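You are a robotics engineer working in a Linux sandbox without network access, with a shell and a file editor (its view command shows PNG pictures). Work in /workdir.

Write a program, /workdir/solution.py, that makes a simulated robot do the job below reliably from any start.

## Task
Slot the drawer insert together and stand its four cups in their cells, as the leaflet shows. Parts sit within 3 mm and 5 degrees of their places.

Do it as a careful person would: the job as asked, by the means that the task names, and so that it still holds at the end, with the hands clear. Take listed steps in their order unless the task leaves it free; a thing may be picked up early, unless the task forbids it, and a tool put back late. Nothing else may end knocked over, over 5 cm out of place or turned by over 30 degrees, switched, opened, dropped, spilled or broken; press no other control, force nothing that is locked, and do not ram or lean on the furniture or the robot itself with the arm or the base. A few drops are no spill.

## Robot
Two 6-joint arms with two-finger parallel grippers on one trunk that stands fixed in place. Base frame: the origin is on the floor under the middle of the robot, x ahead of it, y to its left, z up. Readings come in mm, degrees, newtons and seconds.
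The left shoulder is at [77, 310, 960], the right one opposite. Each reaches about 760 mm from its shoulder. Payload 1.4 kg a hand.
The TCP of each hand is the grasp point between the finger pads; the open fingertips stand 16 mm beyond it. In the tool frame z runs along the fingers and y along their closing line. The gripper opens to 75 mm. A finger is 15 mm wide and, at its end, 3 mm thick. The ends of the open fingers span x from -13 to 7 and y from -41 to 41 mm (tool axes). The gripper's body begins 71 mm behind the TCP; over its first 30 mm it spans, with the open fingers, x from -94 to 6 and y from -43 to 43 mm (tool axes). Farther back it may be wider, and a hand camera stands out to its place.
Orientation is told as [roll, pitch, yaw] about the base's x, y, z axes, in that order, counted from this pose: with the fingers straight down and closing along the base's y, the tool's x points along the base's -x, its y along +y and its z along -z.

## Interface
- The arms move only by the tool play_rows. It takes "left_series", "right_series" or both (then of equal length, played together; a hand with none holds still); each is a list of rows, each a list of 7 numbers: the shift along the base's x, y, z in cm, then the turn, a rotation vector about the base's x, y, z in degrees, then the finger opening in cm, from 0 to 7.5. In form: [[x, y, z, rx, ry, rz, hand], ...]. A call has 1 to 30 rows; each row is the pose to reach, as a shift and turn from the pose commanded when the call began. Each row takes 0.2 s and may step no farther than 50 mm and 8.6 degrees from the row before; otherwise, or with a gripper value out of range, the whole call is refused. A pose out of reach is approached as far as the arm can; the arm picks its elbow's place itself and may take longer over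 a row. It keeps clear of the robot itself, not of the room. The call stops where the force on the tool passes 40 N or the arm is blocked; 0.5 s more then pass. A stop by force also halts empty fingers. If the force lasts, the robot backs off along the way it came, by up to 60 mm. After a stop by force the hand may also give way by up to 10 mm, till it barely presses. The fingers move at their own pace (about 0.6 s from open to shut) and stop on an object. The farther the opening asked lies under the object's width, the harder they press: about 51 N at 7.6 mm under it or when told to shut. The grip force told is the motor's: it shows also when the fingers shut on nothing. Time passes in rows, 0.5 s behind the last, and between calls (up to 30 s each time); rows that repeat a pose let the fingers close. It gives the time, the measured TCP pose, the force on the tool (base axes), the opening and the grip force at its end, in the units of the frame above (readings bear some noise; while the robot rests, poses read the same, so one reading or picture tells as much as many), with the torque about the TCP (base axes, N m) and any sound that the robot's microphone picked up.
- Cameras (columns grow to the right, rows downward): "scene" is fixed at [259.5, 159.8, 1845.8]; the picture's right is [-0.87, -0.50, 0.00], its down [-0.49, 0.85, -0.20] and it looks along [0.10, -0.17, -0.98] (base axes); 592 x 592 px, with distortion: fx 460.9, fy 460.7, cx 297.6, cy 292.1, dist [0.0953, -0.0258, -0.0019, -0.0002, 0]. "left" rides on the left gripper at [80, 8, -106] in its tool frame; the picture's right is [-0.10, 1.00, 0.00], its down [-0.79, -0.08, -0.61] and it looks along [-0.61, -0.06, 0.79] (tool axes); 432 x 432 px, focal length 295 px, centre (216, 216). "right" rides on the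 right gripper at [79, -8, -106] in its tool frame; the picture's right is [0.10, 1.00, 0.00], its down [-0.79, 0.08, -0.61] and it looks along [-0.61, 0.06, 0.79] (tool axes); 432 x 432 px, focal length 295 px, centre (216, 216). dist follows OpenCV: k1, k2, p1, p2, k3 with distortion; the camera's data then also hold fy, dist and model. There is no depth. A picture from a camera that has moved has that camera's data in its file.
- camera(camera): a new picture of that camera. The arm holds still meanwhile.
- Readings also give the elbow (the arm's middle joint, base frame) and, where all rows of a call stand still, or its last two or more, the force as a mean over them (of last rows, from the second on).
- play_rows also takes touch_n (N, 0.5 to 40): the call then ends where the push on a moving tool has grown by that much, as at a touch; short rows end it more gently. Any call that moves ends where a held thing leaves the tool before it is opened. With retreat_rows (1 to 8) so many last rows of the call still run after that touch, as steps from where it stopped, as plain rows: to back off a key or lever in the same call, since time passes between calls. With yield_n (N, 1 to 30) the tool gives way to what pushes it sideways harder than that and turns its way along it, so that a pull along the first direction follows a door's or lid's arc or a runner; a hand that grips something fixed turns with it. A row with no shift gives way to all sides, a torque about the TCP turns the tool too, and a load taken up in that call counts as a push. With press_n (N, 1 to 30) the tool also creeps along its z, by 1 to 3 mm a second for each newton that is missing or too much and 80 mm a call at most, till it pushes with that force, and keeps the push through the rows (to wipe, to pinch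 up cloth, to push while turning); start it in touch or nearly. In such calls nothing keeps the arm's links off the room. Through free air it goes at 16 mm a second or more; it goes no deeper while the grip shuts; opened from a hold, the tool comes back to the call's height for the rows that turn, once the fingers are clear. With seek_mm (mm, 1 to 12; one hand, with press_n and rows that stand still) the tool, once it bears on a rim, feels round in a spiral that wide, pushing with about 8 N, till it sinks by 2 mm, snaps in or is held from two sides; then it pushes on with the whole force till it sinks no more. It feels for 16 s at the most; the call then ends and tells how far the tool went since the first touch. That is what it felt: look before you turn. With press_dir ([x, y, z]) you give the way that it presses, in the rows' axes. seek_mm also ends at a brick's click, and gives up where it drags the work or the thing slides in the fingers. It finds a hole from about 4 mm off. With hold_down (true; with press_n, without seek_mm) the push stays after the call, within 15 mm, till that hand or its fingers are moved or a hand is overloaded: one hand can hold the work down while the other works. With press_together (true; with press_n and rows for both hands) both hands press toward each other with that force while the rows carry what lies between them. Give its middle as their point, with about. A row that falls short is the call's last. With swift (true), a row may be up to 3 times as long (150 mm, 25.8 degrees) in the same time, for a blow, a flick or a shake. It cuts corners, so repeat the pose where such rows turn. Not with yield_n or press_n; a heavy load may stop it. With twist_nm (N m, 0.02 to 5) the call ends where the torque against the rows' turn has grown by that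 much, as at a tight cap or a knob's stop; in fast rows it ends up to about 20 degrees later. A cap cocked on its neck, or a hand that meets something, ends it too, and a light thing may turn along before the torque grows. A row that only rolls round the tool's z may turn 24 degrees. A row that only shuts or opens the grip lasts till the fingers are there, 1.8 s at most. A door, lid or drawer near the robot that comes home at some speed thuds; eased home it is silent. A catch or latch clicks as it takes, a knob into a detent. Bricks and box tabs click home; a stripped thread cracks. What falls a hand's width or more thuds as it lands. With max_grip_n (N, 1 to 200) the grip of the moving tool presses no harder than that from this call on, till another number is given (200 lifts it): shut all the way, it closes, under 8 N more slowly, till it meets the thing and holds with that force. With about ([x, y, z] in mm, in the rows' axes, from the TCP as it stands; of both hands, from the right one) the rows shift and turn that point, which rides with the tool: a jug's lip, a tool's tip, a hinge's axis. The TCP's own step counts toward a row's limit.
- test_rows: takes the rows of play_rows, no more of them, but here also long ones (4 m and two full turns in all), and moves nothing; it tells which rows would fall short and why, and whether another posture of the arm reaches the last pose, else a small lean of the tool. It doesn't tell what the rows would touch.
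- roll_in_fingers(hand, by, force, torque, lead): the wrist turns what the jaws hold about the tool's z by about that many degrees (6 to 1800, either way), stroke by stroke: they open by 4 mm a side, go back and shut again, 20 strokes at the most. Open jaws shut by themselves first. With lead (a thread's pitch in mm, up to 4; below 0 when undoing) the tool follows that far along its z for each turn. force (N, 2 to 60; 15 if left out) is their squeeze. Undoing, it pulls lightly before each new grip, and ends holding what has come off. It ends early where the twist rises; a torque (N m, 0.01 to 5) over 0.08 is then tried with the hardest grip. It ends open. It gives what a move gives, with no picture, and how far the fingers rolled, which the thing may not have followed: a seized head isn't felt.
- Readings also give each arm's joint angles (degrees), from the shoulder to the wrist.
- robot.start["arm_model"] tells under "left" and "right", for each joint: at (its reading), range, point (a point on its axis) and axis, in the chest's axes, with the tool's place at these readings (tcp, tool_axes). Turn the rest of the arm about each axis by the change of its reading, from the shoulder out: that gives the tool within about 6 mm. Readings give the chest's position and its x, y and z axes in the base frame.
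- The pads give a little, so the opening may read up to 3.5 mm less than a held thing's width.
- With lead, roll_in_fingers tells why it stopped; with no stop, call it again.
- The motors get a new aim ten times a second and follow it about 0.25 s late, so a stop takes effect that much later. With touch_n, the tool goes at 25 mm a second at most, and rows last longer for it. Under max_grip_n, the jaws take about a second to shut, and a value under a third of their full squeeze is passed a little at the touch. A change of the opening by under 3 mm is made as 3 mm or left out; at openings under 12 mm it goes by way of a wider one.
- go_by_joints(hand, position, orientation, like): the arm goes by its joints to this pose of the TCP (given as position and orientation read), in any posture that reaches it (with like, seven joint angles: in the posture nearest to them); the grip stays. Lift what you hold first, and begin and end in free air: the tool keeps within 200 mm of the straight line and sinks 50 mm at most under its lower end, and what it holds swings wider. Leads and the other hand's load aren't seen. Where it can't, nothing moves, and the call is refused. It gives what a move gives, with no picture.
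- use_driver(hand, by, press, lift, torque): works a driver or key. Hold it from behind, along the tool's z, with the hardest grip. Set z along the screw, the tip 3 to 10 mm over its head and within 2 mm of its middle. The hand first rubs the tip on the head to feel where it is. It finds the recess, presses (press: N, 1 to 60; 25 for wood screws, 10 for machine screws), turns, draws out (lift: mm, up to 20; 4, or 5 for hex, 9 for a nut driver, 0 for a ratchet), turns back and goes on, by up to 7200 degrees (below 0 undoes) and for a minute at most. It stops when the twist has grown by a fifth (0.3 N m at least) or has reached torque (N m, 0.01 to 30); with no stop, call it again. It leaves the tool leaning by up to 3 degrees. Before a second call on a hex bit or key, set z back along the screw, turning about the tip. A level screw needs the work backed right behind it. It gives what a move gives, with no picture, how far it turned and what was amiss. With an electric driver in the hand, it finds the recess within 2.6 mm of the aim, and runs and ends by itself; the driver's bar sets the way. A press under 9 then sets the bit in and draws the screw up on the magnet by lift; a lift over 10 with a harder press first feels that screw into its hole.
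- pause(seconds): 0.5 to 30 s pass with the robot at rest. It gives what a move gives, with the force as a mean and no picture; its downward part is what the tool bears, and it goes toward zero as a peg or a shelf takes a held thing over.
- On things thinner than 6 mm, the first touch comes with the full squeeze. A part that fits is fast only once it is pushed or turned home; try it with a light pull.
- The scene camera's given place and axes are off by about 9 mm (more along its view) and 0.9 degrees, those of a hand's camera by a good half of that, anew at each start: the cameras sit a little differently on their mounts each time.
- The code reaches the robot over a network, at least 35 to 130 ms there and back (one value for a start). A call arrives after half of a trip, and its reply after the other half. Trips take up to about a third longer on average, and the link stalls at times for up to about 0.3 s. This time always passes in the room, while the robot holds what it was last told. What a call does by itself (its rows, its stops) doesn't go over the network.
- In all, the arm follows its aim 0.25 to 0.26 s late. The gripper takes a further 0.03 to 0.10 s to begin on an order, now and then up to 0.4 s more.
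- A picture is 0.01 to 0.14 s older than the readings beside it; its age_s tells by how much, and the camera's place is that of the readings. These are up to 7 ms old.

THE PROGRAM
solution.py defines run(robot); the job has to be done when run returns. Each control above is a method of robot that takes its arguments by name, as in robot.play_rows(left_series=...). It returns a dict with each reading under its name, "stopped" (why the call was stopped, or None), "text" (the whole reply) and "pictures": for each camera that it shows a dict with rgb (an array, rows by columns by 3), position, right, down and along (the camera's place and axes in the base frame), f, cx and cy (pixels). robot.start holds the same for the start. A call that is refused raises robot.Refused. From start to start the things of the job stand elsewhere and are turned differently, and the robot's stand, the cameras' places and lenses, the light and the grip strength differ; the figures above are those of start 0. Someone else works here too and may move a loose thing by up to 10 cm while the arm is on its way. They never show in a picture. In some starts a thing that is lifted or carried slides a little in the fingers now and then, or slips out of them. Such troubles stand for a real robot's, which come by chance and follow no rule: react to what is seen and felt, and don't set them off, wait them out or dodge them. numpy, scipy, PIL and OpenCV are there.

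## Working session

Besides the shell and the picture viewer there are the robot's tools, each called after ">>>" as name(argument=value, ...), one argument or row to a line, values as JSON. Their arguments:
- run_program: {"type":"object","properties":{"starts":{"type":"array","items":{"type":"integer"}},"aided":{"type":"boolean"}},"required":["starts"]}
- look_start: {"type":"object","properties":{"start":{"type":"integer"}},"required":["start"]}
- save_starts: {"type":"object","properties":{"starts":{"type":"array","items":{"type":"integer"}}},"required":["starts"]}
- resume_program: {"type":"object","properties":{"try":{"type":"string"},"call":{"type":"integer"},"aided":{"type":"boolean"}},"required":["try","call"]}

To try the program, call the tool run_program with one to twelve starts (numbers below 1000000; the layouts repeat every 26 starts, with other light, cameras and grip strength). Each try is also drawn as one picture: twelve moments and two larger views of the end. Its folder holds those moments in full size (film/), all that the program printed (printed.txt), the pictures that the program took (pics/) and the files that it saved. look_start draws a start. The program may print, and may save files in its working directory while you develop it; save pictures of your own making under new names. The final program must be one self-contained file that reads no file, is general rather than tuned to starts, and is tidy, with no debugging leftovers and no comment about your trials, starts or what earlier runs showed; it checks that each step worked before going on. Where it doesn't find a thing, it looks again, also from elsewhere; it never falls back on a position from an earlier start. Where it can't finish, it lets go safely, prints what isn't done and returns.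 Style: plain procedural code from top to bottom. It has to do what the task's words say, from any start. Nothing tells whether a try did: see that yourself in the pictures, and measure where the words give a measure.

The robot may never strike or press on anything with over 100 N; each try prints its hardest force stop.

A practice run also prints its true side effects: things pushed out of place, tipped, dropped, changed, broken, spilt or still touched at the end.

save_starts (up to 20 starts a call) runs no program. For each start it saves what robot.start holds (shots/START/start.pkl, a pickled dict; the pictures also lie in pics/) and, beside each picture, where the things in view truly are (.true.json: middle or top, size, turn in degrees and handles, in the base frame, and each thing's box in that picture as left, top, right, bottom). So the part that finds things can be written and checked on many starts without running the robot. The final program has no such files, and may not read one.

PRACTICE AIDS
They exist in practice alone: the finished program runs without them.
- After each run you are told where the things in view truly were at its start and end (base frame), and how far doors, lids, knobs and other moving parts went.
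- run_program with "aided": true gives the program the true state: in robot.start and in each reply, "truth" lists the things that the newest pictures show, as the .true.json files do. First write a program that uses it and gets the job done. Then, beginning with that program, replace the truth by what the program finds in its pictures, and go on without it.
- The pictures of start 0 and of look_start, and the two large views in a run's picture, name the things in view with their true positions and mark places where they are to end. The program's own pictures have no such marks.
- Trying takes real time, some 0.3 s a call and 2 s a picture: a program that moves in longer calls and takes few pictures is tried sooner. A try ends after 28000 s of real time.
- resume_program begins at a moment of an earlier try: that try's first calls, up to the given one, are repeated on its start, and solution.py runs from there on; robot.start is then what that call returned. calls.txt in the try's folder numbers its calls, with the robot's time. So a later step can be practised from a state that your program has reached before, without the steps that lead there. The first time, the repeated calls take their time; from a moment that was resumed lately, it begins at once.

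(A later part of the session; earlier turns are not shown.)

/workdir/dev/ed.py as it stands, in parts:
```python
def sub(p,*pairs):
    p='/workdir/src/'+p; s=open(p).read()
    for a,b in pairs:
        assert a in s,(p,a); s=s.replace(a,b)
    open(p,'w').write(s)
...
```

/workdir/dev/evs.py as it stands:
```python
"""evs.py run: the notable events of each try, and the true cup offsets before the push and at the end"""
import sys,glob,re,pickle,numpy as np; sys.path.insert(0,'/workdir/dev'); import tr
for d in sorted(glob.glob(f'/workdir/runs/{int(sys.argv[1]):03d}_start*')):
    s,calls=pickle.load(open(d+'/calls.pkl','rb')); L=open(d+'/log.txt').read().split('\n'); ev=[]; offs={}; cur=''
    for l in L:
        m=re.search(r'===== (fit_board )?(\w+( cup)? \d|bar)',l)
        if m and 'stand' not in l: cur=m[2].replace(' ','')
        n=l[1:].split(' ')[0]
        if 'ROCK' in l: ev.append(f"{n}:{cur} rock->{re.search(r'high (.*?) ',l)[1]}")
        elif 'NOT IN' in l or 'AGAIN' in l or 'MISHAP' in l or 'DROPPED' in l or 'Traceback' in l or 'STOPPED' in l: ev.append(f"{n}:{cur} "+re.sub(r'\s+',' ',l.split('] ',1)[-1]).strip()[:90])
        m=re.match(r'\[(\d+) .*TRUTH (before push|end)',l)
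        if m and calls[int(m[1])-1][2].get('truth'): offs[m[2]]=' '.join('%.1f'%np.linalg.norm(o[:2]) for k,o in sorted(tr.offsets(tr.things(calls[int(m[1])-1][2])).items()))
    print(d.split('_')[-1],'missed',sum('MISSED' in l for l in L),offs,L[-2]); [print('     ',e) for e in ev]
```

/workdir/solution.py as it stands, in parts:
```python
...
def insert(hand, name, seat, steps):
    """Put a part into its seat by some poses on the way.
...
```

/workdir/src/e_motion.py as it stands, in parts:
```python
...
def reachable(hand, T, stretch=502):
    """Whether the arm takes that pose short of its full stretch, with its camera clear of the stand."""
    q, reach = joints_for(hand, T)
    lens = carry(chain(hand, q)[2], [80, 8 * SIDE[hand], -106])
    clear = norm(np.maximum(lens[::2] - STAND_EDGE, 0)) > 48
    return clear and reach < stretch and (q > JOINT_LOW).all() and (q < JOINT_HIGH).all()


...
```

```bash
cd /workdir && grep -n "reachable(" src/*.py && cat src/g_hand.py
```

```text
src/e_motion.py:152:def reachable(hand, T, stretch=502):
src/e_motion.py:267:        if not reachable(hand, T, 495) or solve_joints(hand, T)[1] < 235:
src/h_job.py:12:    return next((grip for grip in grips if reachable(hand, raised(where("frame") @ seat, 65) @ grip, 490)), grips[-1])
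src/h_job.py:135:            if all(reachable(hand, tool, 510) for tool in tools):
src/h_job.py:198:            if tool[:3, 2] @ inward < 0 and reachable(hand, tool, 508):
src/h_job.py:232:        if reachable(hand, tool_for(hand, T)) and room(fine_balls(hand, tool_for(hand, T), 72), [name]) > 5:
# ---------------------------------------------------------------- taking hold and letting go

def carrier(name):
    """The thing that stands on the table and bears this one, or else the thing itself."""
    parent = things[name]["parent"]
    return name if parent is None or parent in HANDS else parent


def close_on(hand, name, grip, hover, opening, widths, force):
    """Come down on a thing under the hand camera's guidance and shut the fingers; grip is the tool's pose on it."""
    def above(height):
        return drawn_in(hand, raised(where(name) @ grip, height))

    set_opening(hand, 75)
    travel(hand, above(hover + 50))
    expected = where(name)
    look(hand, *dict.fromkeys([carrier(name), name]))
    slide(hand, above(hover))
    if name not in look(hand, *dict.fromkeys([carrier(name), name])):
        things[carrier(name)]["known"] = things[name]["parent"] in HANDS
        raise Mishap(f"the {name} is not where it was")
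    if norm(difference(expected, where(name))[:3]) > 25:
        raise Mishap(f"the {name} has moved")
    set_opening(hand, opening)
    settle(hand, above(hover))
    shut_on(hand, name, grip, widths, force)


def shut_on(hand, name, grip, widths, force):
    opening = arms[hand]["opening"]
    slide(hand, where(name) @ grip, pace=7)
    for within in (1.5, 3):
        settle(hand, where(name) @ grip, within, tries=3)
    miss = difference(where(name) @ grip, where(hand))
    if norm(miss[:3]) < 6:
        set_opening(hand, 0, force)
    note("   grip", name, miss, "gap", arms[hand]["gap"], now["reply"][hand + "_gripper_force"])  #DEV
    if not min(widths) - 4 < arms[hand]["gap"] < max(widths) + 2:
        let_go(hand, opening)
        raise Mishap(f"the {hand} hand missed the {name}")


def take(hand, name, grip, hover, opening, force):
    """Grip a part by its two faces, and note the grip and the place that it came from."""
    close_on(hand, name, grip, hover, opening, [2 * size_of(name)[1]], force)
    parent = things[name]["parent"]
    if parent != "frame":
        things[name]["grip"] = hand, raised(grip, 2), hover, opening, force
    if parent not in (*HANDS, "frame"):
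        things[name]["places"] = [(parent, inv(where(parent)) @ where(name))]
    count_as_held(hand, name)


def count_as_held(hand, name):
    """The pads have squared the part up between them."""
    held = inv(where(hand)) @ where(name)
    across = np.array([0, np.sign(held[1, 1]), 0])
    along = held[:3, 0] * [1, 0, 1] / norm(held[::2, 0])
    squared = pose(held[:3, 3] * [1, 0, 1], np.array([along, across, np.cross(along, across)]).T)
    put(name, hand, squared, [1.5, 0.4, 1.5, 0.5, 0.8, 0.5])
    arms[hand]["holds"] = name


def rise(hand, height):
    slide(hand, raised(where(hand), 30), drawn_in(hand, raised(where(hand), height)), pace=12, free=False)


def let_go(hand, opening):
    arms[hand]["holds"] = None
    set_opening(hand, opening)
    rise(hand, 85)
    set_opening(hand, 75)


def tool_for(hand, T):
    """The tool's pose that brings what the hand holds to T."""
    return T @ inv(where(arms[hand]["holds"])) @ where(hand)


# ---------------------------------------------------------------- moving the frame

def shift_frame(x):
    """Slide the frame over the table by its near wall, between the rack and the bar's holder."""
    for _ in range(3):
        find_frame("left")
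        goal = pose([x, clear_lane(x), TABLE_Z])
        hand = "left" if goal[1, 3] > 0 else "right"
        travel(OTHER[hand], rest_pose(OTHER[hand]))
        on_wall = tool_pose((WALL / 2 - FRAME_X, 30.25 * now["facing"], 44), -90 * SIDE[hand], 15)
        close_on(hand, "frame", on_wall, 46, 36, [WALL], 200)
        grip = inv(where("frame")) @ where(hand)
        slide(hand, goal @ grip, pace=6, free=False)
        settle(hand, goal @ grip, within=2, tries=1)
        reached = where(hand) @ inv(grip)
        set_on_table("frame", *reached[:2, 3], heading(reached), 4, 2)
        let_go(hand, 36)
        go_to_view(hand, carry(where("frame"), [-20, 0, 40]), -40 * SIDE[hand], 42, 380)
        things["frame"]["known"] = "frame" in look(hand, "frame")
        miss = difference(goal, where("frame"))
        note("   frame", miss)  #DEV
        if known("frame") and norm(miss[:2]) < 12 and abs(miss[5]) < 3:
            return
    raise Mishap("the frame does not slide to its place")


def clear_lane(x):
    """The y at which the frame, at that x, has the most room between the things beside it."""
    sides = np.array([[u, v, 8, 0] for u in np.linspace(-FRAME_X, FRAME_X, 31) for v in (-FRAME_Y, FRAME_Y)])
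    middle = (where("rack")[1, 3] - 82 + where("holder")[1, 3] + 14) / 2
    ignored = ["table", *with_load("frame")]
    return max(middle + np.arange(-12, 13, 2), key=lambda y: room(sides + [x, y, TABLE_Z, 0], ignored))


# ---------------------------------------------------------------- putting a part into the frame

def in_frame(x, y, z, yaw):
    """A pose that is told from the frame's FRONT, as the leaflet tells it."""
    return pose(r=[0, 0, 90 - 90 * now["facing"]]) @ pose([x, y, z], [0, 0, yaw])


def off_seat(name, seat):
    return difference(where("frame") @ seat, where(name))


def watch(name, hand):
    """Measure the held part against the frame with both cameras. Either may have slid a little."""
    sunk = name in CUPS and where(name)[2, 3] < TABLE_Z + FRAME_H - 6   # then too little of it shows
    allow_slide(name, *((0.3, 0.6) if sunk else (1, 25 / size_of(name)[0] + 0.6)))
    loosen("frame", [0.5, 0.5, 0, 0, 0, 0.15])
    seen = look(OTHER[hand], "frame", name) + look(hand, "frame", name)
    note("   in hand", now["x"][things[name]["slot"]])  #DEV
    return "frame" in seen and name in seen


def foot_corners(name, T):
    """The corners of a part's foot, as seen from a pose in the frame."""
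    half, thick, _ = size_of(name)
    return carry(inv(where("frame") @ T) @ where(name), corners([-half, half, -thick, thick, 0, 0]))


def too_high(name, T):
    return foot_corners(name, T)[:, 2].max()


def is_deep(name):
    """Whether a part is so far down in the frame that pulling it out might lift other things."""
    return (np.abs(foot_corners(name, np.eye(4))) < [FRAME_X, FRAME_Y, FRAME_H - 14]).all()


def work_down(hand, name, T):
    """Lower the held part to a pose in the frame, rocking it if it sticks. True if it gets there."""
    for shifts in ([(0, 0, 0)], [(2, 1, -4), (-2, -1, -4), (0, 0, -4)]):
        goals = [tool_for(hand, where("frame") @ T @ pose(shift)) for shift in shifts]
        slide(hand, *goals, pace=4 / len(goals), free=False)
        watch(name, hand)
        note("   step" if len(shifts) == 1 else "   ROCK", off_seat(name, T), "high %.1f" % too_high(name, T), "F", np.array(now["reply"][hand + "_ft_force"]))  #DEV
        if too_high(name, T) < 7.5:
            return True
    return False


def lower_in(hand, name, steps):
    """Line the held part up at the first of some poses in the frame and lower it through the others."""
    for attempt in range(5):
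        goal = tool_for(hand, where("frame") @ steps[0])
        slide(hand, goal)
        settle(hand, goal, tries=2)
        sure = watch(name, hand)
        miss = off_seat(name, steps[0])
        note("   hover", miss, sure)  #DEV
        if attempt and sure and norm(miss[:3]) < 2.5 and norm(miss[3:]) < 1.5:
            break
    return sure and norm(miss[:3]) < 5 and (all(work_down(hand, name, T) for T in steps[1:]) or is_deep(name))


def centre(hand, name, seat):
    """Hold a cup in the middle of its cell, just over the floor, and with the fingertips clear of the walls."""
    for _ in range(4):
        balls = fine_balls(hand, tool_for(hand, where("frame") @ seat), arms[hand]["gap"])
        goal = raised(seat, max(4, TABLE_Z + FRAME_H + 3 - (balls[:, 2] - balls[:, 3]).min()))
        settle(hand, tool_for(hand, where("frame") @ goal), within=1, tries=3)
        watch(name, hand)
        note("   centre", seat[:3, :3] @ off_seat(name, seat)[:3])  #DEV
        if norm(off_seat(name, seat)[:2]) < 1.1:
            return


def is_seated(name, seat, within):
    miss = off_seat(name, seat)
    return norm(miss[:2]) < within and too_high(name, seat) < within + 0.5 and norm(miss[3:]) < 4


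def sits_well(name, seat):
    """The more often a part has been set right, the less margin is asked for."""
    return is_seated(name, seat, 2 + 0.3 * things[name]["resets"])


def top_ends(name, T):
    half, _, height = size_of(name)
    return carry(T, [[-half, 0, height + 5], [half, 0, height + 5]])


def over_seat(hand, seat, height):
    """The tool's pose with the held part over its seat, at that height above the table."""
    return drawn_in(hand, tool_for(hand, raised(where("frame") @ seat, height - seat[2, 3])))


def bring_over(hand, name, seat):
    height = where(name)[2, 3] - TABLE_Z
    if height < 80:
        rise(hand, max(30, 90 - height))
    find_frame(OTHER[hand])
    travel(hand, over_seat(hand, seat, 100))


def post_watcher(hand, name, seat, askew):
    """Bring the other hand's camera to where it sees the held part and its seat. True if the frame is there."""
    watcher, half = OTHER[hand], size_of(name)[0]
    yaw = -SIDE[watcher] * (askew + (20 if abs(seat[1, 0]) > 0.5 else 75))
    busy = [over_seat(hand, seat, height) for height in (100, seat[2, 3])]
    go_to_view(watcher, top_ends(name, where("frame") @ seat), yaw, 50, 240 + half / 2, busy)
    allow_slide(name, 3, 100 / half + 1)
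    return "frame" in look(watcher, "frame", name) + look(hand, "frame", name)


def leave_in(hand, name, seat):
    drop = abs(too_high(name, seat))
    put(name, "frame", seat, [2.5, 2.5, 0.5, 0.3, 0.3, 1] if name in CUPS else [1, 1, 1.5 + drop / 2, 0.7, 0.5, 0.5])
    let_go(hand, 64 if name in CUPS else 22)


def release(hand, name, seat):
    """Set a part right in its seat, let go and measure it, if in doubt from more sides. True if it sits well."""
    if name in CUPS:
        centre(hand, name, seat)
        note("   tilt", off_seat(name, seat)[3:], "tool", (inv(where("frame")) @ where(hand))[:2, 1]); truth("held", name); arms[hand]["holds"] = None; set_opening(hand, 64); truth("open", name)  #DEV
    else:
        work_down(hand, name, raised(seat, -3))
    leave_in(hand, name, seat)
    if name in CUPS: truth("risen", name)  #DEV
    seen = False
    for viewer, yaw in ((OTHER[hand], None), (hand, 40), (OTHER[hand], 40)):
        if yaw:
            go_to_view(viewer, top_ends(name, where(name)), -yaw * SIDE[viewer], 35, 220 + size_of(name)[0])
        seen |= name in look(viewer, "frame", name)
        note("   SEAT" if yaw is None else "   AGAIN seat", name, seat[:3, :3] @ off_seat(name, seat)[:3], off_seat(name, seat)[3:], seen)  #DEV
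        if seen and sits_well(name, seat):
            return True
    things[name]["known"] = seen
    if not seen:
        raise Mishap(f"the {name} did not stay in its place")
    return False


def insert(hand, name, seat, steps):
    """Put a part into its seat by some poses on the way.

    If it catches at the top, begin anew. If it sits badly in the end, grip it again and set it right where it is.
    """
    thing = things[name]
    thing["places"][1:] = [("frame", seat)]
    for attempt in range(6):
        if not arms[hand]["holds"]:
            if sits_well(name, seat):
                return mark_done(name, seat)
            note("   AGAIN", name)  #DEV
            thing["resets"] += 1
            find_frame(hand)
            take(hand, name, *thing["grip"][1:])
        deep = is_deep(name)
        if not deep:
            bring_over(hand, name, seat)
        things["frame"]["known"] = post_watcher(hand, name, seat, 20 * (attempt % 2)) or deep
        if deep or known("frame") and lower_in(hand, name, [seat @ step for step in steps]):
            if release(hand, name, seat):
                return mark_done(name, seat)
        else: note("   NOT IN")  #DEV
    raise Mishap(f"the {name} does not go into its place")


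def mark_done(name, seat):
    put(name, "frame", seat, np.zeros(6))
    now["done"][name] = seat


def look_for(name):
    """Look for a lost part where it came from and where it was to go, the nearer place first."""
    find_frame("left")
    last = where(name)
    for parent, T in sorted(things[name]["places"], key=lambda place: norm((where(place[0]) @ place[1] - last)[:2, 3])):
        hand = "left" if parent == "rack" else things[name]["grip"][0]
        go_to_view(hand, top_ends(name, where(parent) @ T), -35 * SIDE[hand], 35, 240 + size_of(name)[0])
        put(name, parent, T, [10, 1, 0.5, 1.5, 0.3, 0.5] if parent else [8, 8, 0.1, 0.03, 0.03, 10])
        things[name]["known"] = name in look(hand, *dict.fromkeys([carrier(name), name]))
        note("   DROPPED", name, parent, known(name), difference(where(parent) @ T, where(name)))  #DEV
        if known(name):
            return


def find_dropped(hand):
    name, arms[hand]["lost"] = arms[hand]["lost"], None
    let_go(hand, arms[hand]["opening"])
    truth("dropped", name)  #DEV
    look_for(name)
```

```bash
cd /workdir && cat src/h_job.py
```

```text
# ---------------------------------------------------------------- dividers and bar

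WORK_X = 435   # where both arms reach all of the frame
BOARDS = {"short 1": (SHORT_GROOVES[0], 0, FLOOR, 90), "short 2": (SHORT_GROOVES[1], 0, FLOOR, 90),
          "long 1": (0, LONG_GROOVES[0], FLOOR, 0), "long 2": (0, LONG_GROOVES[1], FLOOR, 0),
          "long 3": (0, LONG_GROOVES[2], FLOOR, 0), "bar": (BAR_X, 0, 32, 90)}


def board_grip(hand, name, seat, choices):
    """The first grip, of some places along the board and leans, that leaves the arm bent over the seat."""
    grips = [tool_pose((x, 0, 31 if name == "bar" else 38), 0 if x < 0 else 180, lean) for x, lean in choices]
    return next((grip for grip in grips if reachable(hand, raised(where("frame") @ seat, 65) @ grip, 490)), grips[-1])


def slid_by(hand, name):
    """How far a board has dropped between the pads since it was gripped, and by what angle it has swung."""
    grip, held = things[name]["grip"][1], inv(where(name)) @ where(hand)
    return held[2, 3] - grip[2, 3], turn_vector(grip[:3, :3] @ held[:3, :3].T)[1]


def grip_anew(hand, name, grip):
    """Stand a board back where it came from, and shift the opened fingers along it to their grip."""
    parent, place = things[name]["places"][0]
    for height in (34, 16, 4):
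        beyond_wrist = max(0, slid_by(hand, name)[1] - 30)
        goal = tool_for(hand, where(parent) @ place @ pose([0, 0, height + beyond_wrist], [0, beyond_wrist, 0]))
        slide(hand, goal, pace=6, free=height > 12)
        if height > 12:
            settle(hand, goal, tries=2)
            allow_slide(name, 2, 1)
            seen = look(OTHER[hand], parent, name)
            note("   stand", seen, np.array(slid_by(hand, name)), difference(where(parent) @ place, where(name)))  #DEV
    arms[hand]["holds"] = None
    set_opening(hand, 20)
    put(name, parent, place, [4, 0.5, 0, 0, 0, 0])
    truth("stands", name)  #DEV
    shut_on(hand, name, grip, [2 * size_of(name)[1]], 200)
    count_as_held(hand, name)


def lift_board(hand, name, grip, hover):
    """Take a board and lift it under the other hand's eye. If it slides far in the fingers, grip it anew."""
    take(hand, name, grip, hover, 22, 200)
    watcher = OTHER[hand]
    for _ in range(3):
        low, halfway = where(hand), top_ends(name, raised(where(name), 40))
        rise(hand, 110)
        go_to_view(watcher, halfway, -70 * SIDE[watcher], 55, 330, [low, where(hand)])
        allow_slide(name, 7, 4)
        seen = look(watcher, things[name]["places"][0][0], name)
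        drop, swing = slid_by(hand, name)
        note("   LIFTED" if drop < 8 and abs(swing) < 9 else "   SLID", seen, drop, swing, "gap", arms[hand]["gap"]); truth("lifted", name)  #DEV
        if drop < 8 and abs(swing) < 9:
            return
        grip_anew(hand, name, grip)


def hand_over(name, grip):
    """Pass a long divider from the left hand to the right one, which turns it end for end."""
    crosswise = pose([400, -15, TABLE_Z + 130], [0, 0, -90])
    travel("left", tool_for("left", crosswise))
    go_to_view("right", carry(where(name), [20, 0, 30]), 25, 55, 300, [where("left")])
    allow_slide(name, 3, 2)
    look("right", name)
    take("right", name, grip, 42, 28, 200)
    arms["left"]["holds"] = None
    set_opening("left", 28)
    slide("left", pose([0, 40, 60]) @ where("left"))
    set_opening("left", 75)


def board_steps(name, seat, first):
    """One end goes in first and is set against the frame; then the other end comes down."""
    entry, slope = FRAME_H - seat[2, 3], size_of(name)[0] * np.radians(3)
    steps = [(-1.3, entry + 6 + slope, 3), (-1.3, entry - 7 + slope, 3), (3, entry - 10 + slope, 3), (2, entry - 10, 0)]
    steps += [(0, lift, 0) for lift in (entry / 2 + 3, entry / 2 - 9) if lift < entry - 12]
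    return [pose([first * shift, 0, lift], [0, first * tilt, 0]) for shift, lift, tilt in steps]


def fit_board(name):
    if not things[name]["known"]:
        look_for(name)
    if not things[name]["known"]:
        raise Mishap(f"cannot find the {name}")
    lengthwise = name.startswith("long")
    turned = lengthwise and now["facing"] < 0
    hand = "right" if turned or name == "bar" else "left"
    seat = in_frame(*BOARDS[name])
    if not lengthwise:
        seat = pose(seat[:3, 3], [0, 0, -90 * SIDE[hand]])
    if things[name]["parent"] == "holder":
        find_holder()
        lift_board("right", name, board_grip("right", name, seat, [(-30, 20), (-30, 28), (-88, 28)]), 62)
    elif things[name]["parent"] == "rack":
        find_rack()
        choices = [(-83, 28)] if turned else [(-35, 28), (-88, 28), (-88, 35)]
        lift_board("left", name, board_grip("left", name, seat, choices), 42)
    if turned and arms["left"]["holds"]:
        hand_over(name, board_grip("right", name, seat, [(46.5, 28), (108, 28)]))
    insert(hand, name, seat, board_steps(name, seat, -1 if lengthwise and not turned else 1))


# ---------------------------------------------------------------- cups

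CELLS = [("teal", 109.5, 90.75), ("white", 109.5, -30.25), ("white", 46.5, 30.25), ("teal", 46.5, -90.75)]
LEANS = np.arange(10, 61, 5)
CUP_FORCE = 45


def cup_grip(lean):
    """The fingertips reach less far down the cup than it stands out of its cell."""
    sin, cos = np.sin(np.radians(lean)), np.cos(np.radians(lean))
    return tool_pose((-20 * sin, 0, CUP_H - 13.5 + 17 * cos + 5 * sin), 0, lean)


def cup_steps(hand, T):
    """The corner towards the arm dips into the cell at T and is set against its walls; then the cup is righted."""
    side = np.sign(carry(inv(T), shoulder_axis(hand))[1])
    corner = np.array([-CUP_FOOT, side * CUP_FOOT, 0])
    steps = [(3, 57, 7), (3, 45, 7), (-2.5, 45, 7), (-2, 37, 0), (0, 16, 0)]
    return [pose(corner + [shift, -side * shift, lift], [-side * tilt, -tilt, 0]) @ pose(-corner)
            for shift, lift, tilt in steps]


def grip_costs(hand, name, T, in_cell=False):
    """How awkward it is to hold the cup at T, for each of its sides and each lean of the hand."""
    costs = np.full((4, len(LEANS)), np.inf)
    outward = T[:2, 3] - shoulder_axis(hand)[:2]
    for side in range(4):
        askew = abs(wrap(heading(T) + 90 * side - np.degrees(np.arctan2(outward[1], outward[0]))))
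        cup = T @ pose(r=[0, 0, 90 * side])
        poses = [raised(cup, 8), cup @ cup_steps(hand, cup)[0], raised(cup, 39)] if in_cell else [cup]
        for k, lean in enumerate(LEANS if askew < 95 else ()):
            tools = [place @ cup_grip(lean) for place in poses]
            if all(reachable(hand, tool, 510) for tool in tools):
                stretch, space = joints_for(hand, tools[-1])[1], room(fine_balls(hand, tools[0], 72), [name])
                if space > 2:
                    costs[side, k] = (((lean - 22) / 20) ** 2 + (askew / 70) ** 2 + (max(0, stretch - 470) / 18) ** 2
                                      + (max(0, 14 - space) / 6) ** 2)
    return costs


def best_carry(starts, ends):
    """The least awkward way between two tables of costs: cost, hand, side at the start, side at the end, lean."""
    options = []
    for hand in starts:
        total = starts[hand][:, None] + ends[hand][None]
        first, last, k = np.unravel_index(total.argmin(), total.shape)
        options.append((total.min(), hand, first, last, LEANS[k]))
    return min(options)


def free_spots(name):
    """Places on the table, right of the frame, where a part can be stood meanwhile; the roomiest first."""
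    half, thick, _ = size_of(name)
    y = where("frame")[1, 3]
    line = [[x, 0, 10] for x in np.linspace(thick - half, half - thick, 9)]
    spots = [pose([u, v, TABLE_Z], [0, 0, yaw])
             for u in range(380, 601, 44) for v in y - np.arange(215, 316, 33) for yaw in (0, 30, 60)]
    spaces = [room(np.c_[carry(spot, line), np.full(9, 1.4 * thick)], [name, "table"]) for spot in spots]
    return [spots[k] for k in np.argsort(np.negative(spaces), kind="stable")
            if spaces[k] > 20 and carry(spots[k], line)[:, 0].min() > TABLE_EDGE + 30]


def plan_carry(name, seat):
    """How to carry the cup straight to its seat, or else to a spot from which it can be; then also that spot."""
    here = {hand: grip_costs(hand, name, where(name)) for hand in HANDS}
    if min(costs.min() for costs in here.values()) > 7.5:
        return None
    there = {hand: grip_costs(hand, name, where("frame") @ seat, True) for hand in HANDS}
    plans = [(*best_carry(here, there), None)]
    for spot in free_spots(name):
        if min(plans, key=lambda plan: plan[0])[0] < 7:
            break
        between_stop = {hand: grip_costs(hand, name, spot) for hand in HANDS}
        first, second = best_carry(here, between_stop), best_carry(between_stop, there)
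        plans.append((0.4 * first[0] + second[0] + 2, *first[1:], spot))
    plan = min(plans, key=lambda plan: plan[0])
    note("   plan", len(plans), "%.1f" % plans[0][0], "%.1f" % plan[0], *plan[1:5], None if plan[5] is None else plan[5][:2, 3])  #DEV
    return plan[1:] if plan[0] < np.inf else None


def plan_drag(hand, name):
    """A pinch on the cup's near corners, which may be somewhat askew to its sides, and a shift towards the arm."""
    inward = (shoulder_axis(hand) - where(name)[:3, 3]) * [1, 1, 0]
    options = []
    choices = range(-30, 31, 10), (20, 15, 11, 8, 5), (46, 54, 62, 69), (0, -30, 30), (100, 60)
    for twist, overlap, lean, way, length in product(*choices):
        cost = (12 / overlap) ** 2 + (twist / 22) ** 2 + (lean / 67) ** 4 + abs(way) / 60 + 60 / length
        options.append((cost, twist, overlap, lean, pose(turn([0, 0, way]) @ inward * length / norm(inward))))
    for cost, twist, overlap, lean, shift in sorted(options, key=lambda option: option[0]):
        corner = np.sqrt(2) * (CUP_RIM - CUP_ROUND) * np.sin(np.radians(abs(twist) - 45))
        grip = cup_grip(lean)
        grip[:2, 3] = corner + overlap - 18, 2 * np.sign(twist)
        for side in range(4):
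            turned = pose(r=[0, 0, 90 * side + twist]) @ grip
            tool = where(name) @ turned
            if tool[:3, 2] @ inward < 0 and reachable(hand, tool, 508):
                balls = [fine_balls(hand, between(tool, shift @ tool, share), 75) for share in (0, 0.3, 0.6, 1)]
                if room(np.vstack([*balls, [*carry(shift @ where(name), [0, 0, 45]), 40]]), [name]) > 2:
                    note("   drag", "%.1f" % cost, twist, overlap, lean, shift[:2, 3])  #DEV
                    return turned, shift
    raise Mishap(f"the {name} is out of reach")


def draw_near(hand, name):
    grip, shift = plan_drag(hand, name)
    close_on(hand, name, grip, 30, 75, [49, 64], 15)
    start, moved = where(hand), shift @ where(name)
    slide(hand, raised(shift @ start, 2), shift @ start, pace=5, free=False)
    set_on_table(name, *moved[:2, 3], heading(moved), 8, 12)
    let_go(hand, 75)


def set_down(hand, name, spot):
    travel(hand, drawn_in(hand, tool_for(hand, raised(spot, 100))))
    slide(hand, tool_for(hand, raised(spot, 16)))
    settle(hand, tool_for(hand, raised(spot, 16)), within=2, tries=1)
    slide(hand, tool_for(hand, raised(spot, -3)), pace=3, free=False)
    set_on_table(name, *where(name)[:2, 3], heading(where(name)), 3, 3)
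    let_go(hand, 2 * size_of(name)[1] + 20)


def set_aside(hand):
    """Leave what the hand holds in the frame if it is in it; else stand it on a free spot, or where it came from."""
    name = arms[hand]["holds"]
    if is_deep(name):
        return leave_in(hand, name, things[name]["places"][1][1])
    rise(hand, 40)
    sides = [spot @ pose(r=[0, 0, yaw]) for spot in free_spots(name) for yaw in range(0, 360, 90 if name in CUPS else 180)]
    for T in sides:
        if reachable(hand, tool_for(hand, T)) and room(fine_balls(hand, tool_for(hand, T), 72), [name]) > 5:
            return set_down(hand, name, T)
    parent, T = things[name]["places"][0]
    set_down(hand, name, where(parent) @ T)


def empty_hands():
    for hand in HANDS:
        if arms[hand]["holds"]:
            set_aside(hand)


def look_at_cup(name):
    """Measure a cup and its neighbours from close by."""
    middle = carry(where(name), [0, 0, CUP_H / 2])
    outward = middle - shoulder_axis("right")
    go_to_view("right", middle, np.degrees(np.arctan2(outward[1], outward[0])), 35, 250)
    view = snap("right")
    loose = [cup for cup in CUPS if cup not in now["done"] and norm(where(cup)[:2, 3] - middle[:2]) < 150]
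    for cup in loose:
        loosen(cup, [4, 4, 0, 0, 0, 6])
    if name not in observe(view, loose):
        things[name]["known"] = False
        spot_cups(view)
        raise Mishap(f"the {name} is not where it was")


def stand_cup(number):
    """Stand the nearest of the loose cups in the farthest free cell of its colour, so that that many are in."""
    for _ in range(5):
        if sum(cup in now["done"] for cup in CUPS) >= number:
            return
        empty_hands()
        for cup in with_load("frame"):
            if cup in CUPS and cup not in now["done"]:
                hand, seat = things[cup]["grip"][0], things[cup]["places"][1][1]
                return insert(hand, cup, seat, cup_steps(hand, where("frame") @ seat))
        find_cups()
        loose = [cup for cup in CUPS if cup not in now["done"]]
        name = min(loose, key=lambda cup: norm(where(cup)[:3, 3] - shoulder_axis("right")))
        seats = [in_frame(x, y, FLOOR, 0) for colour, x, y in CELLS if name.startswith(colour)]
        seat = max((seat for seat in seats if all(norm(seat[:3, 3] - taken[:3, 3]) > 1 for taken in now["done"].values())),
                   key=lambda seat: seat[0, 3] + seat[1, 3])
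        note("=====", name, where(name)[:2, 3], seat[:2, 3])  #DEV
        look_at_cup(name)
        plan = plan_carry(name, seat)
        if plan is None:
            draw_near("right", name)
            continue
        hand, first, last, lean, spot = plan
        set_on_table(name, *where(name)[:2, 3], heading(where(name)) + 90 * first, 3, 3)
        take(hand, name, cup_grip(lean), 45, 72, CUP_FORCE)
        rise(hand, 105)
        look(hand, name)
        quarter = pose(r=[0, 0, 90 * last])
        if spot is None:
            return insert(hand, name, seat @ quarter, cup_steps(hand, where("frame") @ seat @ quarter))
        set_down(hand, name, spot @ quarter)
    raise Mishap(f"the {name} cannot be brought to its cell")


# ---------------------------------------------------------------- the job

def survey():
    for hand in HANDS:
        fit = match(snap(hand), [hand + " fingers"])
        if fit and fit["share"] > 0.55:
            accept(fit)
    spot_frame(snap("scene"))


def persist(step, *arguments):
    """Do a step, beginning it again after each mishap. False if it fails for good."""
    for attempt in range(5):
        now["variation"] = now["random"].normal(size=3) * 0.2 * attempt
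        note("=====", step.__name__, *arguments)  #DEV
        try:
            for hand in HANDS:
                if arms[hand]["lost"]:
                    find_dropped(hand)
            step(*arguments)
            return True
        except (Mishap, now["robot"].Refused) as mishap:
            note("MISHAP", mishap)  #DEV
            reason = mishap
    print(f"Gave up: {reason}.")
    return False


def find_parts():
    find_frame("left")
    find_front()
    find_rack()
    find_holder()
    find_cups()


def inspect():
    """Look the insert over from both sides, and strike off the parts that do not sit in their places."""
    find_frame("left")
    for name, seat in now["done"].items():
        put(name, "frame", seat, [2, 2, 0.5, 0.3, 0.3, 1] if name in CUPS else [0.7, 0.3, 1, 0.3, 0.3, 0.1])
    seen = []
    for hand in HANDS:
        go_to_view(hand, carry(where("frame"), [0, 0, FRAME_H]), -40 * SIDE[hand], 35, 340)
        seen += look(hand, "frame", *now["done"])
    for name, seat in now["done"].items(): note("END", name, seat[:2, 3], seat[:3, :3] @ off_seat(name, seat)[:3], seen.count(name))  #DEV
    now["done"] = {name: seat for name, seat in now["done"].items() if name in seen and is_seated(name, seat, 3)}


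def assemble():
    """Draw the frame near and put the parts in, in the leaflet's order, for as long as each step works."""
    boards = [(fit_board, name) for name in BOARDS]
    cups = [(stand_cup, number + 1) for number in range(len(CUPS))]
    for step, argument in [(shift_frame, WORK_X), *boards, *cups]:
        if not persist(step, argument):
            return


def run(robot):
    begin(robot)
    survey()
    if persist(find_parts):
        home = where("frame")[0, 3] - 15
        assemble()
        if persist(empty_hands):
            truth("before push", None)  #DEV
            persist(shift_frame, home)
            persist(inspect)
    persist(park)
    truth("end", None)  #DEV
    missing = [name for name in (*BOARDS, *CUPS) if name not in now["done"]]
    print(f"Not in place: {', '.join(missing)}." if missing else "All dividers, the bar and the cups are in their places.")
```

```bash
cd /workdir && python3 - <<'E'
import sys
sys.path.insert(0,'dev')
from ed import *
sub('e_motion.py',("STAND_EDGE, 0)) > 48","STAND_EDGE, 0)) > 60"))
E
grep -n "STAND_EDGE" src/*.py; python3 dev/build.py && md5sum solution.py
```

```text
src/e_motion.py:147:STAND_EDGE = np.array([160, 830])   # x and z of the upper front edge of the robot's own stand
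src/e_motion.py:156:    clear = norm(np.maximum(lens[::2] - STAND_EDGE, 0)) > 60
1914 lines
f5337ff98e94d9161999b99da81187a0  solution.py
```

>>> run_program(
  starts=[285,311,337,349],
  aided=true,
)

```text
start 285: the program ran to its end; ended at 1063 s after 634 calls; force stops 0; side effects: none; picture: runs/042_start285/film.png
truly, at the start (base frame, mm): insert frame middle [552.0, 7.0, 768.0], turned 94.0 degrees; short divider middle [525.0, 279.0, 765.0], turned 0.0 degrees; short divider middle [525.0, 211.0, 765.0], turned 0.0 degrees; long divider middle [525.0, 313.0, 765.0], turned 0.0 degrees; long divider middle [525.0, 245.0, 765.0], turned 0.0 degrees; long divider middle [525.0, 177.0, 765.0], turned 0.0 degrees; walnut rest bar middle [525.0, -160.0, 757.0], turned 0.0 degrees; teal insert cup middle [497.0, -250.0, 773.0], turned -179.0 degrees; white insert cup middle [396.0, -213.0, 773.0], turned -101.0 degrees; white insert cup middle [691.0, -205.0, 773.0], turned 103.0 degrees; teal insert cup middle [649.0, -336.0, 773.0], turned -113.0 degrees; brown mailer left front ear middle [397.0, -478.0, 741.0], turned to -0.0 degrees (shut 90.0, open 0.0); brown mailer front wall middle [396.0, -600.0, 741.0], turned to 0.0 degrees (shut 90.0, open 0.0); brown mailer left outer wall middle [490.0, -469.0, 741.0], turned to 0.0 degrees (shut 90.0, open 0.0); brown mailer left wall top middle [490.0, -433.0, 741.0], turned to 0.0 degrees (shut 90.0, open 0.0); brown mailer left inner wall middle [490.0, -398.0, 741.0], turned to 0.0 degrees (shut 90.0, open 0.0)
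truly, at the end (base frame, mm): insert frame middle [527.0, 4.0, 768.0], turned 90.0 degrees; short divider middle [512.0, 4.0, 771.0], turned -90.0 degrees; short divider middle [449.0, 4.0, 771.0], turned -90.0 degrees; long divider middle [526.0, -56.0, 771.0], turned 180.0 degrees; long divider middle [527.0, 4.0, 771.0], turned 180.0 degrees; long divider middle [527.0, 65.0, 771.0], turned 180.0 degrees; walnut rest bar middle [597.0, 4.0, 789.0], turned 90.0 degrees; teal insert cup middle [480.0, 96.0, 779.0], turned -90.0 degrees; white insert cup middle [480.0, -25.0, 779.0], turned -90.0 degrees; white insert cup middle [418.0, 36.0, 779.0], turned 180.0 degrees; teal insert cup middle [417.0, -86.0, 779.0], turned -1.0 degrees; brown mailer left front ear middle [397.0, -478.0, 741.0], turned to -0.0 degrees (shut 90.0, open 0.0); brown mailer front wall middle [396.0, -600.0, 741.0], turned to 0.0 degrees (shut 90.0, open 0.0); brown mailer left wall top middle [490.0, -433.0, 741.0], turned to 0.0 degrees (shut 90.0, open 0.0); brown mailer left outer wall middle [490.0, -469.0, 741.0], turned to 0.0 degrees (shut 90.0, open 0.0); brown mailer left inner wall middle [490.0, -398.0, 741.0], turned to 0.0 degrees (shut 90.0, open 0.0)
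truly, parts that move: brown mailer left front ear turns from 90 (shut) to 0 (open) degrees: -0 at the start, -0 to -0 on the way, -0 at the end; brown mailer front wall turns from 90 (shut) to 0 (open) degrees: 0 at the start, 0 to 0 on the way, 0 at the end; brown mailer left outer wall turns from 90 (shut) to 0 (open) degrees: 0 at the start, 0 to 0 on the way, 0 at the end; brown mailer left wall top turns from 90 (shut) to 0 (open) degrees: 0 at the start, 0 to 0 on the way, 0 at the end; brown mailer left inner wall turns from 90 (shut) to 0 (open) degrees: 0 at the start, 0 to 0 on the way, 0 at the end; brown mailer left back ear turns from 90 (shut) to 0 (open) degrees: 0 at the start, 0 to 0 on the way, 0 at the end; brown mailer left lid wing turns from 90 (shut) to 0 (open) degrees: 0 at the start, 0 to 0 on the way, 0 at the end
All dividers, the bar and the cups are in their places.

start 311: the program ran to its end; ended at 1016 s after 629 calls; force stops 0; side effects: none; picture: runs/042_start311/film.png
truly, at the start (base frame, mm): insert frame middle [552.0, 7.0, 768.0], turned 94.0 degrees; short divider middle [525.0, 279.0, 765.0], turned 0.0 degrees; short divider middle [525.0, 211.0, 765.0], turned 0.0 degrees; long divider middle [525.0, 313.0, 765.0], turned 0.0 degrees; long divider middle [525.0, 245.0, 765.0], turned 0.0 degrees; long divider middle [525.0, 177.0, 765.0], turned 0.0 degrees; walnut rest bar middle [525.0, -160.0, 757.0], turned 0.0 degrees; teal insert cup middle [497.0, -250.0, 773.0], turned -179.0 degrees; white insert cup middle [396.0, -213.0, 773.0], turned -101.0 degrees; white insert cup middle [691.0, -205.0, 773.0], turned 103.0 degrees; teal insert cup middle [649.0, -336.0, 773.0], turned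 -113.0 degrees; brown mailer left front ear middle [397.0, -478.0, 741.0], turned to -0.0 degrees (shut 90.0, open 0.0); brown mailer front wall middle [396.0, -600.0, 741.0], turned to 0.0 degrees (shut 90.0, open 0.0); brown mailer left outer wall middle [490.0, -469.0, 741.0], turned to 0.0 degrees (shut 90.0, open 0.0); brown mailer left wall top middle [490.0, -433.0, 741.0], turned to 0.0 degrees (shut 90.0, open 0.0); brown mailer left inner wall middle [490.0, -398.0, 741.0], turned to 0.0 degrees (shut 90.0, open 0.0)
truly, at the end (base frame, mm): insert frame middle [530.0, 8.0, 768.0], turned 91.0 degrees; short divider middle [515.0, 7.0, 771.0], turned -89.0 degrees; short divider middle [452.0, 6.0, 771.0], turned -89.0 degrees; long divider middle [531.0, -53.0, 771.0], turned -179.0 degrees; long divider middle [530.0, 8.0, 771.0], turned -179.0 degrees; long divider middle [529.0, 68.0, 771.0], turned -179.0 degrees; walnut rest bar middle [599.0, 9.0, 789.0], turned 91.0 degrees; teal insert cup middle [482.0, 98.0, 779.0], turned -89.0 degrees; white insert cup middle [485.0, -25.0, 779.0], turned -89.0 degrees; white insert cup middle [421.0, 36.0, 779.0], turned -179.0 degrees; teal insert cup middle [423.0, -85.0, 779.0], turned 1.0 degrees; brown mailer left front ear middle [397.0, -478.0, 741.0], turned to -0.0 degrees (shut 90.0, open 0.0); brown mailer front wall middle [396.0, -600.0, 741.0], turned to 0.0 degrees (shut 90.0, open 0.0); brown mailer left wall top middle [490.0, -433.0, 741.0], turned to 0.0 degrees (shut 90.0, open 0.0); brown mailer left outer wall middle [490.0, -469.0, 741.0], turned to 0.0 degrees (shut 90.0, open 0.0); brown mailer left inner wall middle [490.0, -398.0, 741.0], turned to 0.0 degrees (shut 90.0, open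 0.0)
truly, parts that move: brown mailer left front ear turns from 90 (shut) to 0 (open) degrees: -0 at the start, -0 to -0 on the way, -0 at the end; brown mailer front wall turns from 90 (shut) to 0 (open) degrees: 0 at the start, 0 to 0 on the way, 0 at the end; brown mailer left outer wall turns from 90 (shut) to 0 (open) degrees: 0 at the start, 0 to 0 on the way, 0 at the end; brown mailer left wall top turns from 90 (shut) to 0 (open) degrees: 0 at the start, 0 to 0 on the way, 0 at the end; brown mailer left inner wall turns from 90 (shut) to 0 (open) degrees: 0 at the start, 0 to 0 on the way, 0 at the end; brown mailer left back ear turns from 90 (shut) to 0 (open) degrees: 0 at the start, 0 to 0 on the way, 0 at the end; brown mailer left lid wing turns from 90 (shut) to 0 (open) degrees: 0 at the start, 0 to 0 on the way, 0 at the end
All dividers, the bar and the cups are in their places.

start 337: the program ran to its end; ended at 1061 s after 641 calls; force stops 0; side effects: none; picture: runs/042_start337/film.png
truly, at the start (base frame, mm): insert frame middle [552.0, 7.0, 768.0], turned 94.0 degrees; short divider middle [525.0, 279.0, 765.0], turned 0.0 degrees; short divider middle [525.0, 211.0, 765.0], turned 0.0 degrees; long divider middle [525.0, 313.0, 765.0], turned 0.0 degrees; long divider middle [525.0, 245.0, 765.0], turned 0.0 degrees; long divider middle [525.0, 177.0, 765.0], turned 0.0 degrees; walnut rest bar middle [525.0, -160.0, 757.0], turned 0.0 degrees; teal insert cup middle [497.0, -250.0, 773.0], turned -179.0 degrees; white insert cup middle [396.0, -213.0, 773.0], turned -101.0 degrees; white insert cup middle [691.0, -205.0, 773.0], turned 103.0 degrees; teal insert cup middle [649.0, -336.0, 773.0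], turned -113.0 degrees; brown mailer left front ear middle [397.0, -478.0, 741.0], turned to -0.0 degrees (shut 90.0, open 0.0); brown mailer front wall middle [396.0, -600.0, 741.0], turned to 0.0 degrees (shut 90.0, open 0.0); brown mailer left outer wall middle [490.0, -469.0, 741.0], turned to 0.0 degrees (shut 90.0, open 0.0); brown mailer left wall top middle [490.0, -433.0, 741.0], turned to 0.0 degrees (shut 90.0, open 0.0); brown mailer left inner wall middle [490.0, -398.0, 741.0], turned to 0.0 degrees (shut 90.0, open 0.0)
truly, at the end (base frame, mm): insert frame middle [534.0, 5.0, 768.0], turned 90.0 degrees; short divider middle [518.0, 5.0, 771.0], turned -90.0 degrees; short divider middle [455.0, 5.0, 771.0], turned -90.0 degrees; long divider middle [534.0, -55.0, 771.0], turned 180.0 degrees; long divider middle [534.0, 5.0, 771.0], turned -180.0 degrees; long divider middle [534.0, 66.0, 771.0], turned 180.0 degrees; walnut rest bar middle [604.0, 5.0, 789.0], turned 90.0 degrees; teal insert cup middle [487.0, 96.0, 779.0], turned -90.0 degrees; white insert cup middle [487.0, -24.0, 779.0], turned -90.0 degrees; white insert cup middle [424.0, 36.0, 779.0], turned 180.0 degrees; teal insert cup middle [424.0, -85.0, 779.0], turned 0.0 degrees; brown mailer left front ear middle [397.0, -478.0, 741.0], turned to -0.0 degrees (shut 90.0, open 0.0); brown mailer front wall middle [396.0, -600.0, 741.0], turned to 0.0 degrees (shut 90.0, open 0.0); brown mailer left wall top middle [490.0, -433.0, 741.0], turned to 0.0 degrees (shut 90.0, open 0.0); brown mailer left outer wall middle [490.0, -469.0, 741.0], turned to 0.0 degrees (shut 90.0, open 0.0); brown mailer left inner wall middle [490.0, -398.0, 741.0], turned to 0.0 degrees (shut 90.0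, open 0.0)
truly, parts that move: brown mailer left front ear turns from 90 (shut) to 0 (open) degrees: -0 at the start, -0 to -0 on the way, -0 at the end; brown mailer front wall turns from 90 (shut) to 0 (open) degrees: 0 at the start, 0 to 0 on the way, 0 at the end; brown mailer left outer wall turns from 90 (shut) to 0 (open) degrees: 0 at the start, 0 to 0 on the way, 0 at the end; brown mailer left wall top turns from 90 (shut) to 0 (open) degrees: 0 at the start, 0 to 0 on the way, 0 at the end; brown mailer left inner wall turns from 90 (shut) to 0 (open) degrees: 0 at the start, 0 to 0 on the way, 0 at the end; brown mailer left back ear turns from 90 (shut) to 0 (open) degrees: 0 at the start, 0 to 0 on the way, 0 at the end; brown mailer left lid wing turns from 90 (shut) to 0 (open) degrees: 0 at the start, 0 to 0 on the way, 0 at the end
All dividers, the bar and the cups are in their places.

start 349: the program ran to its end; ended at 1053 s after 620 calls; force stops 0; side effects: none; picture: runs/042_start349/film.png
truly, at the start (base frame, mm): insert frame middle [539.0, -50.0, 768.0], turned 87.0 degrees; short divider middle [525.0, 229.0, 765.0], turned 0.0 degrees; short divider middle [525.0, 161.0, 765.0], turned 0.0 degrees; long divider middle [525.0, 263.0, 765.0], turned 0.0 degrees; long divider middle [525.0, 195.0, 765.0], turned 0.0 degrees; long divider middle [525.0, 127.0, 765.0], turned 0.0 degrees; walnut rest bar middle [525.0, -210.0, 757.0], turned 0.0 degrees; teal insert cup middle [385.0, -343.0, 773.0], turned -105.0 degrees; white insert cup middle [362.0, -242.0, 773.0], turned -4.0 degrees; white insert cup middle [766.0, -288.0, 773.0], turned 163.0 degrees; teal insert cup middle [582.0, -298.0,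 773.0], turned -94.0 degrees; brown mailer left front ear middle [397.0, -528.0, 741.0], turned to -0.0 degrees (shut 90.0, open 0.0); brown mailer front wall middle [396.0, -650.0, 741.0], turned to 0.0 degrees (shut 90.0, open 0.0); brown mailer left wall top middle [490.0, -483.0, 741.0], turned to 0.0 degrees (shut 90.0, open 0.0); brown mailer left outer wall middle [490.0, -519.0, 741.0], turned to 0.0 degrees (shut 90.0, open 0.0); brown mailer left inner wall middle [490.0, -448.0, 741.0], turned to 0.0 degrees (shut 90.0, open 0.0)
truly, at the end (base frame, mm): insert frame middle [517.0, -41.0, 768.0], turned 89.0 degrees; short divider middle [502.0, -41.0, 771.0], turned -91.0 degrees; short divider middle [439.0, -40.0, 771.0], turned -91.0 degrees; long divider middle [516.0, -102.0, 771.0], turned 179.0 degrees; long divider middle [517.0, -41.0, 771.0], turned 179.0 degrees; long divider middle [518.0, 19.0, 771.0], turned 179.0 degrees; walnut rest bar middle [587.0, -42.0, 789.0], turned 89.0 degrees; teal insert cup middle [473.0, 49.0, 779.0], turned -1.0 degrees; white insert cup middle [470.0, -71.0, 779.0], turned -1.0 degrees; white insert cup middle [408.0, -10.0, 779.0], turned -91.0 degrees; teal insert cup middle [406.0, -131.0, 779.0], turned -92.0 degrees; brown mailer left front ear middle [397.0, -528.0, 741.0], turned to -0.0 degrees (shut 90.0, open 0.0); brown mailer left inner wall middle [490.0, -448.0, 741.0], turned to 0.0 degrees (shut 90.0, open 0.0); brown mailer left wall top middle [490.0, -483.0, 741.0], turned to 0.0 degrees (shut 90.0, open 0.0); brown mailer left outer wall middle [490.0, -519.0, 741.0], turned to 0.0 degrees (shut 90.0, open 0.0); brown mailer front wall middle [396.0, -650.0, 741.0], turned to 0.0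 degrees (shut 90.0, open 0.0)
truly, parts that move: brown mailer left front ear turns from 90 (shut) to 0 (open) degrees: -0 at the start, -0 to -0 on the way, -0 at the end; brown mailer front wall turns from 90 (shut) to 0 (open) degrees: 0 at the start, 0 to 0 on the way, 0 at the end; brown mailer left wall top turns from 90 (shut) to 0 (open) degrees: 0 at the start, 0 to 0 on the way, 0 at the end; brown mailer left outer wall turns from 90 (shut) to 0 (open) degrees: 0 at the start, 0 to 0 on the way, 0 at the end; brown mailer left inner wall turns from 90 (shut) to 0 (open) degrees: 0 at the start, 0 to 0 on the way, 0 at the end; brown mailer left back ear turns from 90 (shut) to 0 (open) degrees: 0 at the start, 0 to 0 on the way, 0 at the end; brown mailer left lid wing turns from 90 (shut) to 0 (open) degrees: 0 at the start, 0 to 0 on the way, 0 at the end
All dividers, the bar and the cups are in their places.
```

```bash
cd /workdir && python3 dev/evs.py 42 2>&1 | tail -40; for s in 285 311 337 349; do echo == $s; grep -E "plan |STOPPED|MISHAP|AGAIN|NOT IN" runs/042_start$s/printed.txt | cut -c1-150; done
```

```text
start285 missed 1 {'before push': '0.6 1.6 1.1 1.2', 'end': '0.6 1.6 1.1 1.2'} cpu 124
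start311 missed 0 {'before push': '1.4 1.0 1.5 0.7', 'end': '0.9 1.0 1.9 0.4'} cpu 113
start337 missed 0 {'before push': '0.8 0.8 1.2 0.5', 'end': '0.6 0.6 1.1 0.1'} cpu 114
start349 missed 3 {'before push': '1.3 0.7 0.5 1.3', 'end': '0.9 0.9 0.3 1.6'} cpu 135
== 285
== 311
== 337
== 349
```

```bash
cd /workdir && cat dev/evs.py dev/lg.py; ls runs/042_start285
```

```text
"""evs.py run: the notable events of each try, and the true cup offsets before the push and at the end"""
import sys,glob,re,pickle,numpy as np; sys.path.insert(0,'/workdir/dev'); import tr
for d in sorted(glob.glob(f'/workdir/runs/{int(sys.argv[1]):03d}_start*')):
    s,calls=pickle.load(open(d+'/calls.pkl','rb')); L=open(d+'/log.txt').read().split('\n'); ev=[]; offs={}; cur=''
    for l in L:
        m=re.search(r'===== (fit_board )?(\w+( cup)? \d|bar)',l)
        if m and 'stand' not in l: cur=m[2].replace(' ','')
        n=l[1:].split(' ')[0]
        if 'ROCK' in l: ev.append(f"{n}:{cur} rock->{re.search(r'high (.*?) ',l)[1]}")
        elif 'NOT IN' in l or 'AGAIN' in l or 'MISHAP' in l or 'DROPPED' in l or 'Traceback' in l or 'STOPPED' in l: ev.append(f"{n}:{cur} "+re.sub(r'\s+',' ',l.split('] ',1)[-1]).strip()[:90])
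        m=re.match(r'\[(\d+) .*TRUTH (before push|end)',l)
        if m and calls[int(m[1])-1][2].get('truth'): offs[m[2]]=' '.join('%.1f'%np.linalg.norm(o[:2]) for k,o in sorted(tr.offsets(tr.things(calls[int(m[1])-1][2])).items()))
    print(d.split('_')[-1],'missed',sum('MISSED' in l for l in L),offs,L[-2]); [print('     ',e) for e in ev]
"""lg.py run_start from to [f]: log lines between two call numbers (f: with the fits)"""
import sys,re; sys.path.insert(0,'/workdir/dev')
import replay
a,b=int(sys.argv[2]),int(sys.argv[3])
for l in open(replay.folder(sys.argv[1])+'/log.txt'):
    m=re.match(r'\[(\d+) \d+s\]\s*(.*)',l)
    if m and a<=int(m[1])<=b and (len(sys.argv)>4 or not m[2].startswith(('fit','in hand','rim'))): print(m[1],re.sub(r'\s+',' ',m[2])[:150])
calls.pkl
calls.txt
film
film.png
log.txt
pics
printed.txt
solution.py
```

```bash
cd /workdir && for s in 285 311 337 349; do echo == $s; grep -E "plan |STOPPED|MISHAP|AGAIN|NOT IN|drag" runs/042_start$s/log.txt | cut -c1-150; done; for s in 285 311 337; do echo == 41 $s; grep -E "plan |STOPPED|MISHAP|AGAIN|NOT IN|drag" runs/041_start$s/log.txt | cut -c1-150; done
```

```text
== 285
[374 645s]    plan 1 0.8 0.8 right 3 2 20 None
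[428 736s]    plan 1 0.7 0.7 right 0 3 25 None
[482 822s]    plan 1 1.7 1.7 right 3 3 35 None
[545 914s]    plan 1 2.8 2.8 right 0 3 40 None
== 311
[378 632s]    plan 1 0.8 0.8 right 3 2 20 None
[428 705s]    plan 1 0.7 0.7 right 0 3 25 None
[491 798s]    plan 1 1.8 1.8 right 3 3 35 None
[553 882s]    plan 1 2.8 2.8 right 0 3 40 None
== 337
[383 648s]    plan 1 0.8 0.8 right 3 2 20 None
[431 720s]    plan 1 0.7 0.7 right 0 3 25 None
[484 803s]    plan 1 1.7 1.7 right 3 3 35 None
[538 884s]    plan 1 2.8 2.8 right 0 3 40 None
== 349
[367 613s]    plan 1 0.6 0.6 right 3 2 20 None
[418 688s]    plan 1 0.7 0.7 right 3 3 20 None
[469 794s]    plan 1 0.6 0.6 right 3 2 20 None
[523 871s]    plan 3 inf 6.9 right 3 0 60 [ 380.   -357.06]
[544 917s]    plan 1 1.0 1.0 right 0 3 20 None
== 41 285
[387 658s]    plan 1 0.8 0.8 right 3 2 20 None
[436 742s]    plan 1 0.7 0.7 right 0 3 25 None
[486 823s]    plan 1 1.5 1.5 right 3 2 35 None
[537 900s]    plan 1 2.8 2.8 right 0 3 40 None
== 41 311
[405 651s]    plan 1 0.8 0.8 right 3 2 20 None
[461 730s]    plan 1 0.7 0.7 right 0 3 25 None
[520 818s]    plan 1 1.5 1.5 right 3 2 35 None
[570 910s] STOPPED None ["right hand out of reach, approached as far as the arm can: row 4 (row 4: the arm would meet the robot's body; short by 3.0 m
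[571 911s] STOPPED None ["right hand out of reach, approached as far as the arm can: row 1 (row 1: the arm would meet the robot's body; short by 4.0 m
[572 912s] STOPPED None ["right hand out of reach, approached as far as the arm can: row 2 (row 2: the arm would meet the robot's body; short by 4.0 m
[576 915s] STOPPED None ["right hand out of reach, approached as far as the arm can: row 2 (row 2: the arm would meet the robot's body; short by 3.0 m
[580 918s] STOPPED None ["right hand out of reach, approached as far as the arm can: row 1 (row 1: the arm would meet the robot's body; short by 8.0 m
[581 919s] STOPPED None ["right hand out of reach, approached as far as the arm can: row 1 (row 1: the arm would meet the robot's body; short by 4.0 m
[582 920s] STOPPED None ["right hand out of reach, approached as far as the arm can: row 1 (row 1: the arm would meet the robot's body; short by 11.0 
[598 939s]    plan 1 3.0 3.0 right 0 3 40 None
== 41 337
[373 634s]    plan 1 0.8 0.8 right 3 2 20 None
[423 709s]    plan 1 0.7 0.7 right 0 3 25 None
[487 802s]    plan 1 1.8 1.8 right 3 3 35 None
[536 876s]    plan 1 2.8 2.8 right 0 3 40 None
```

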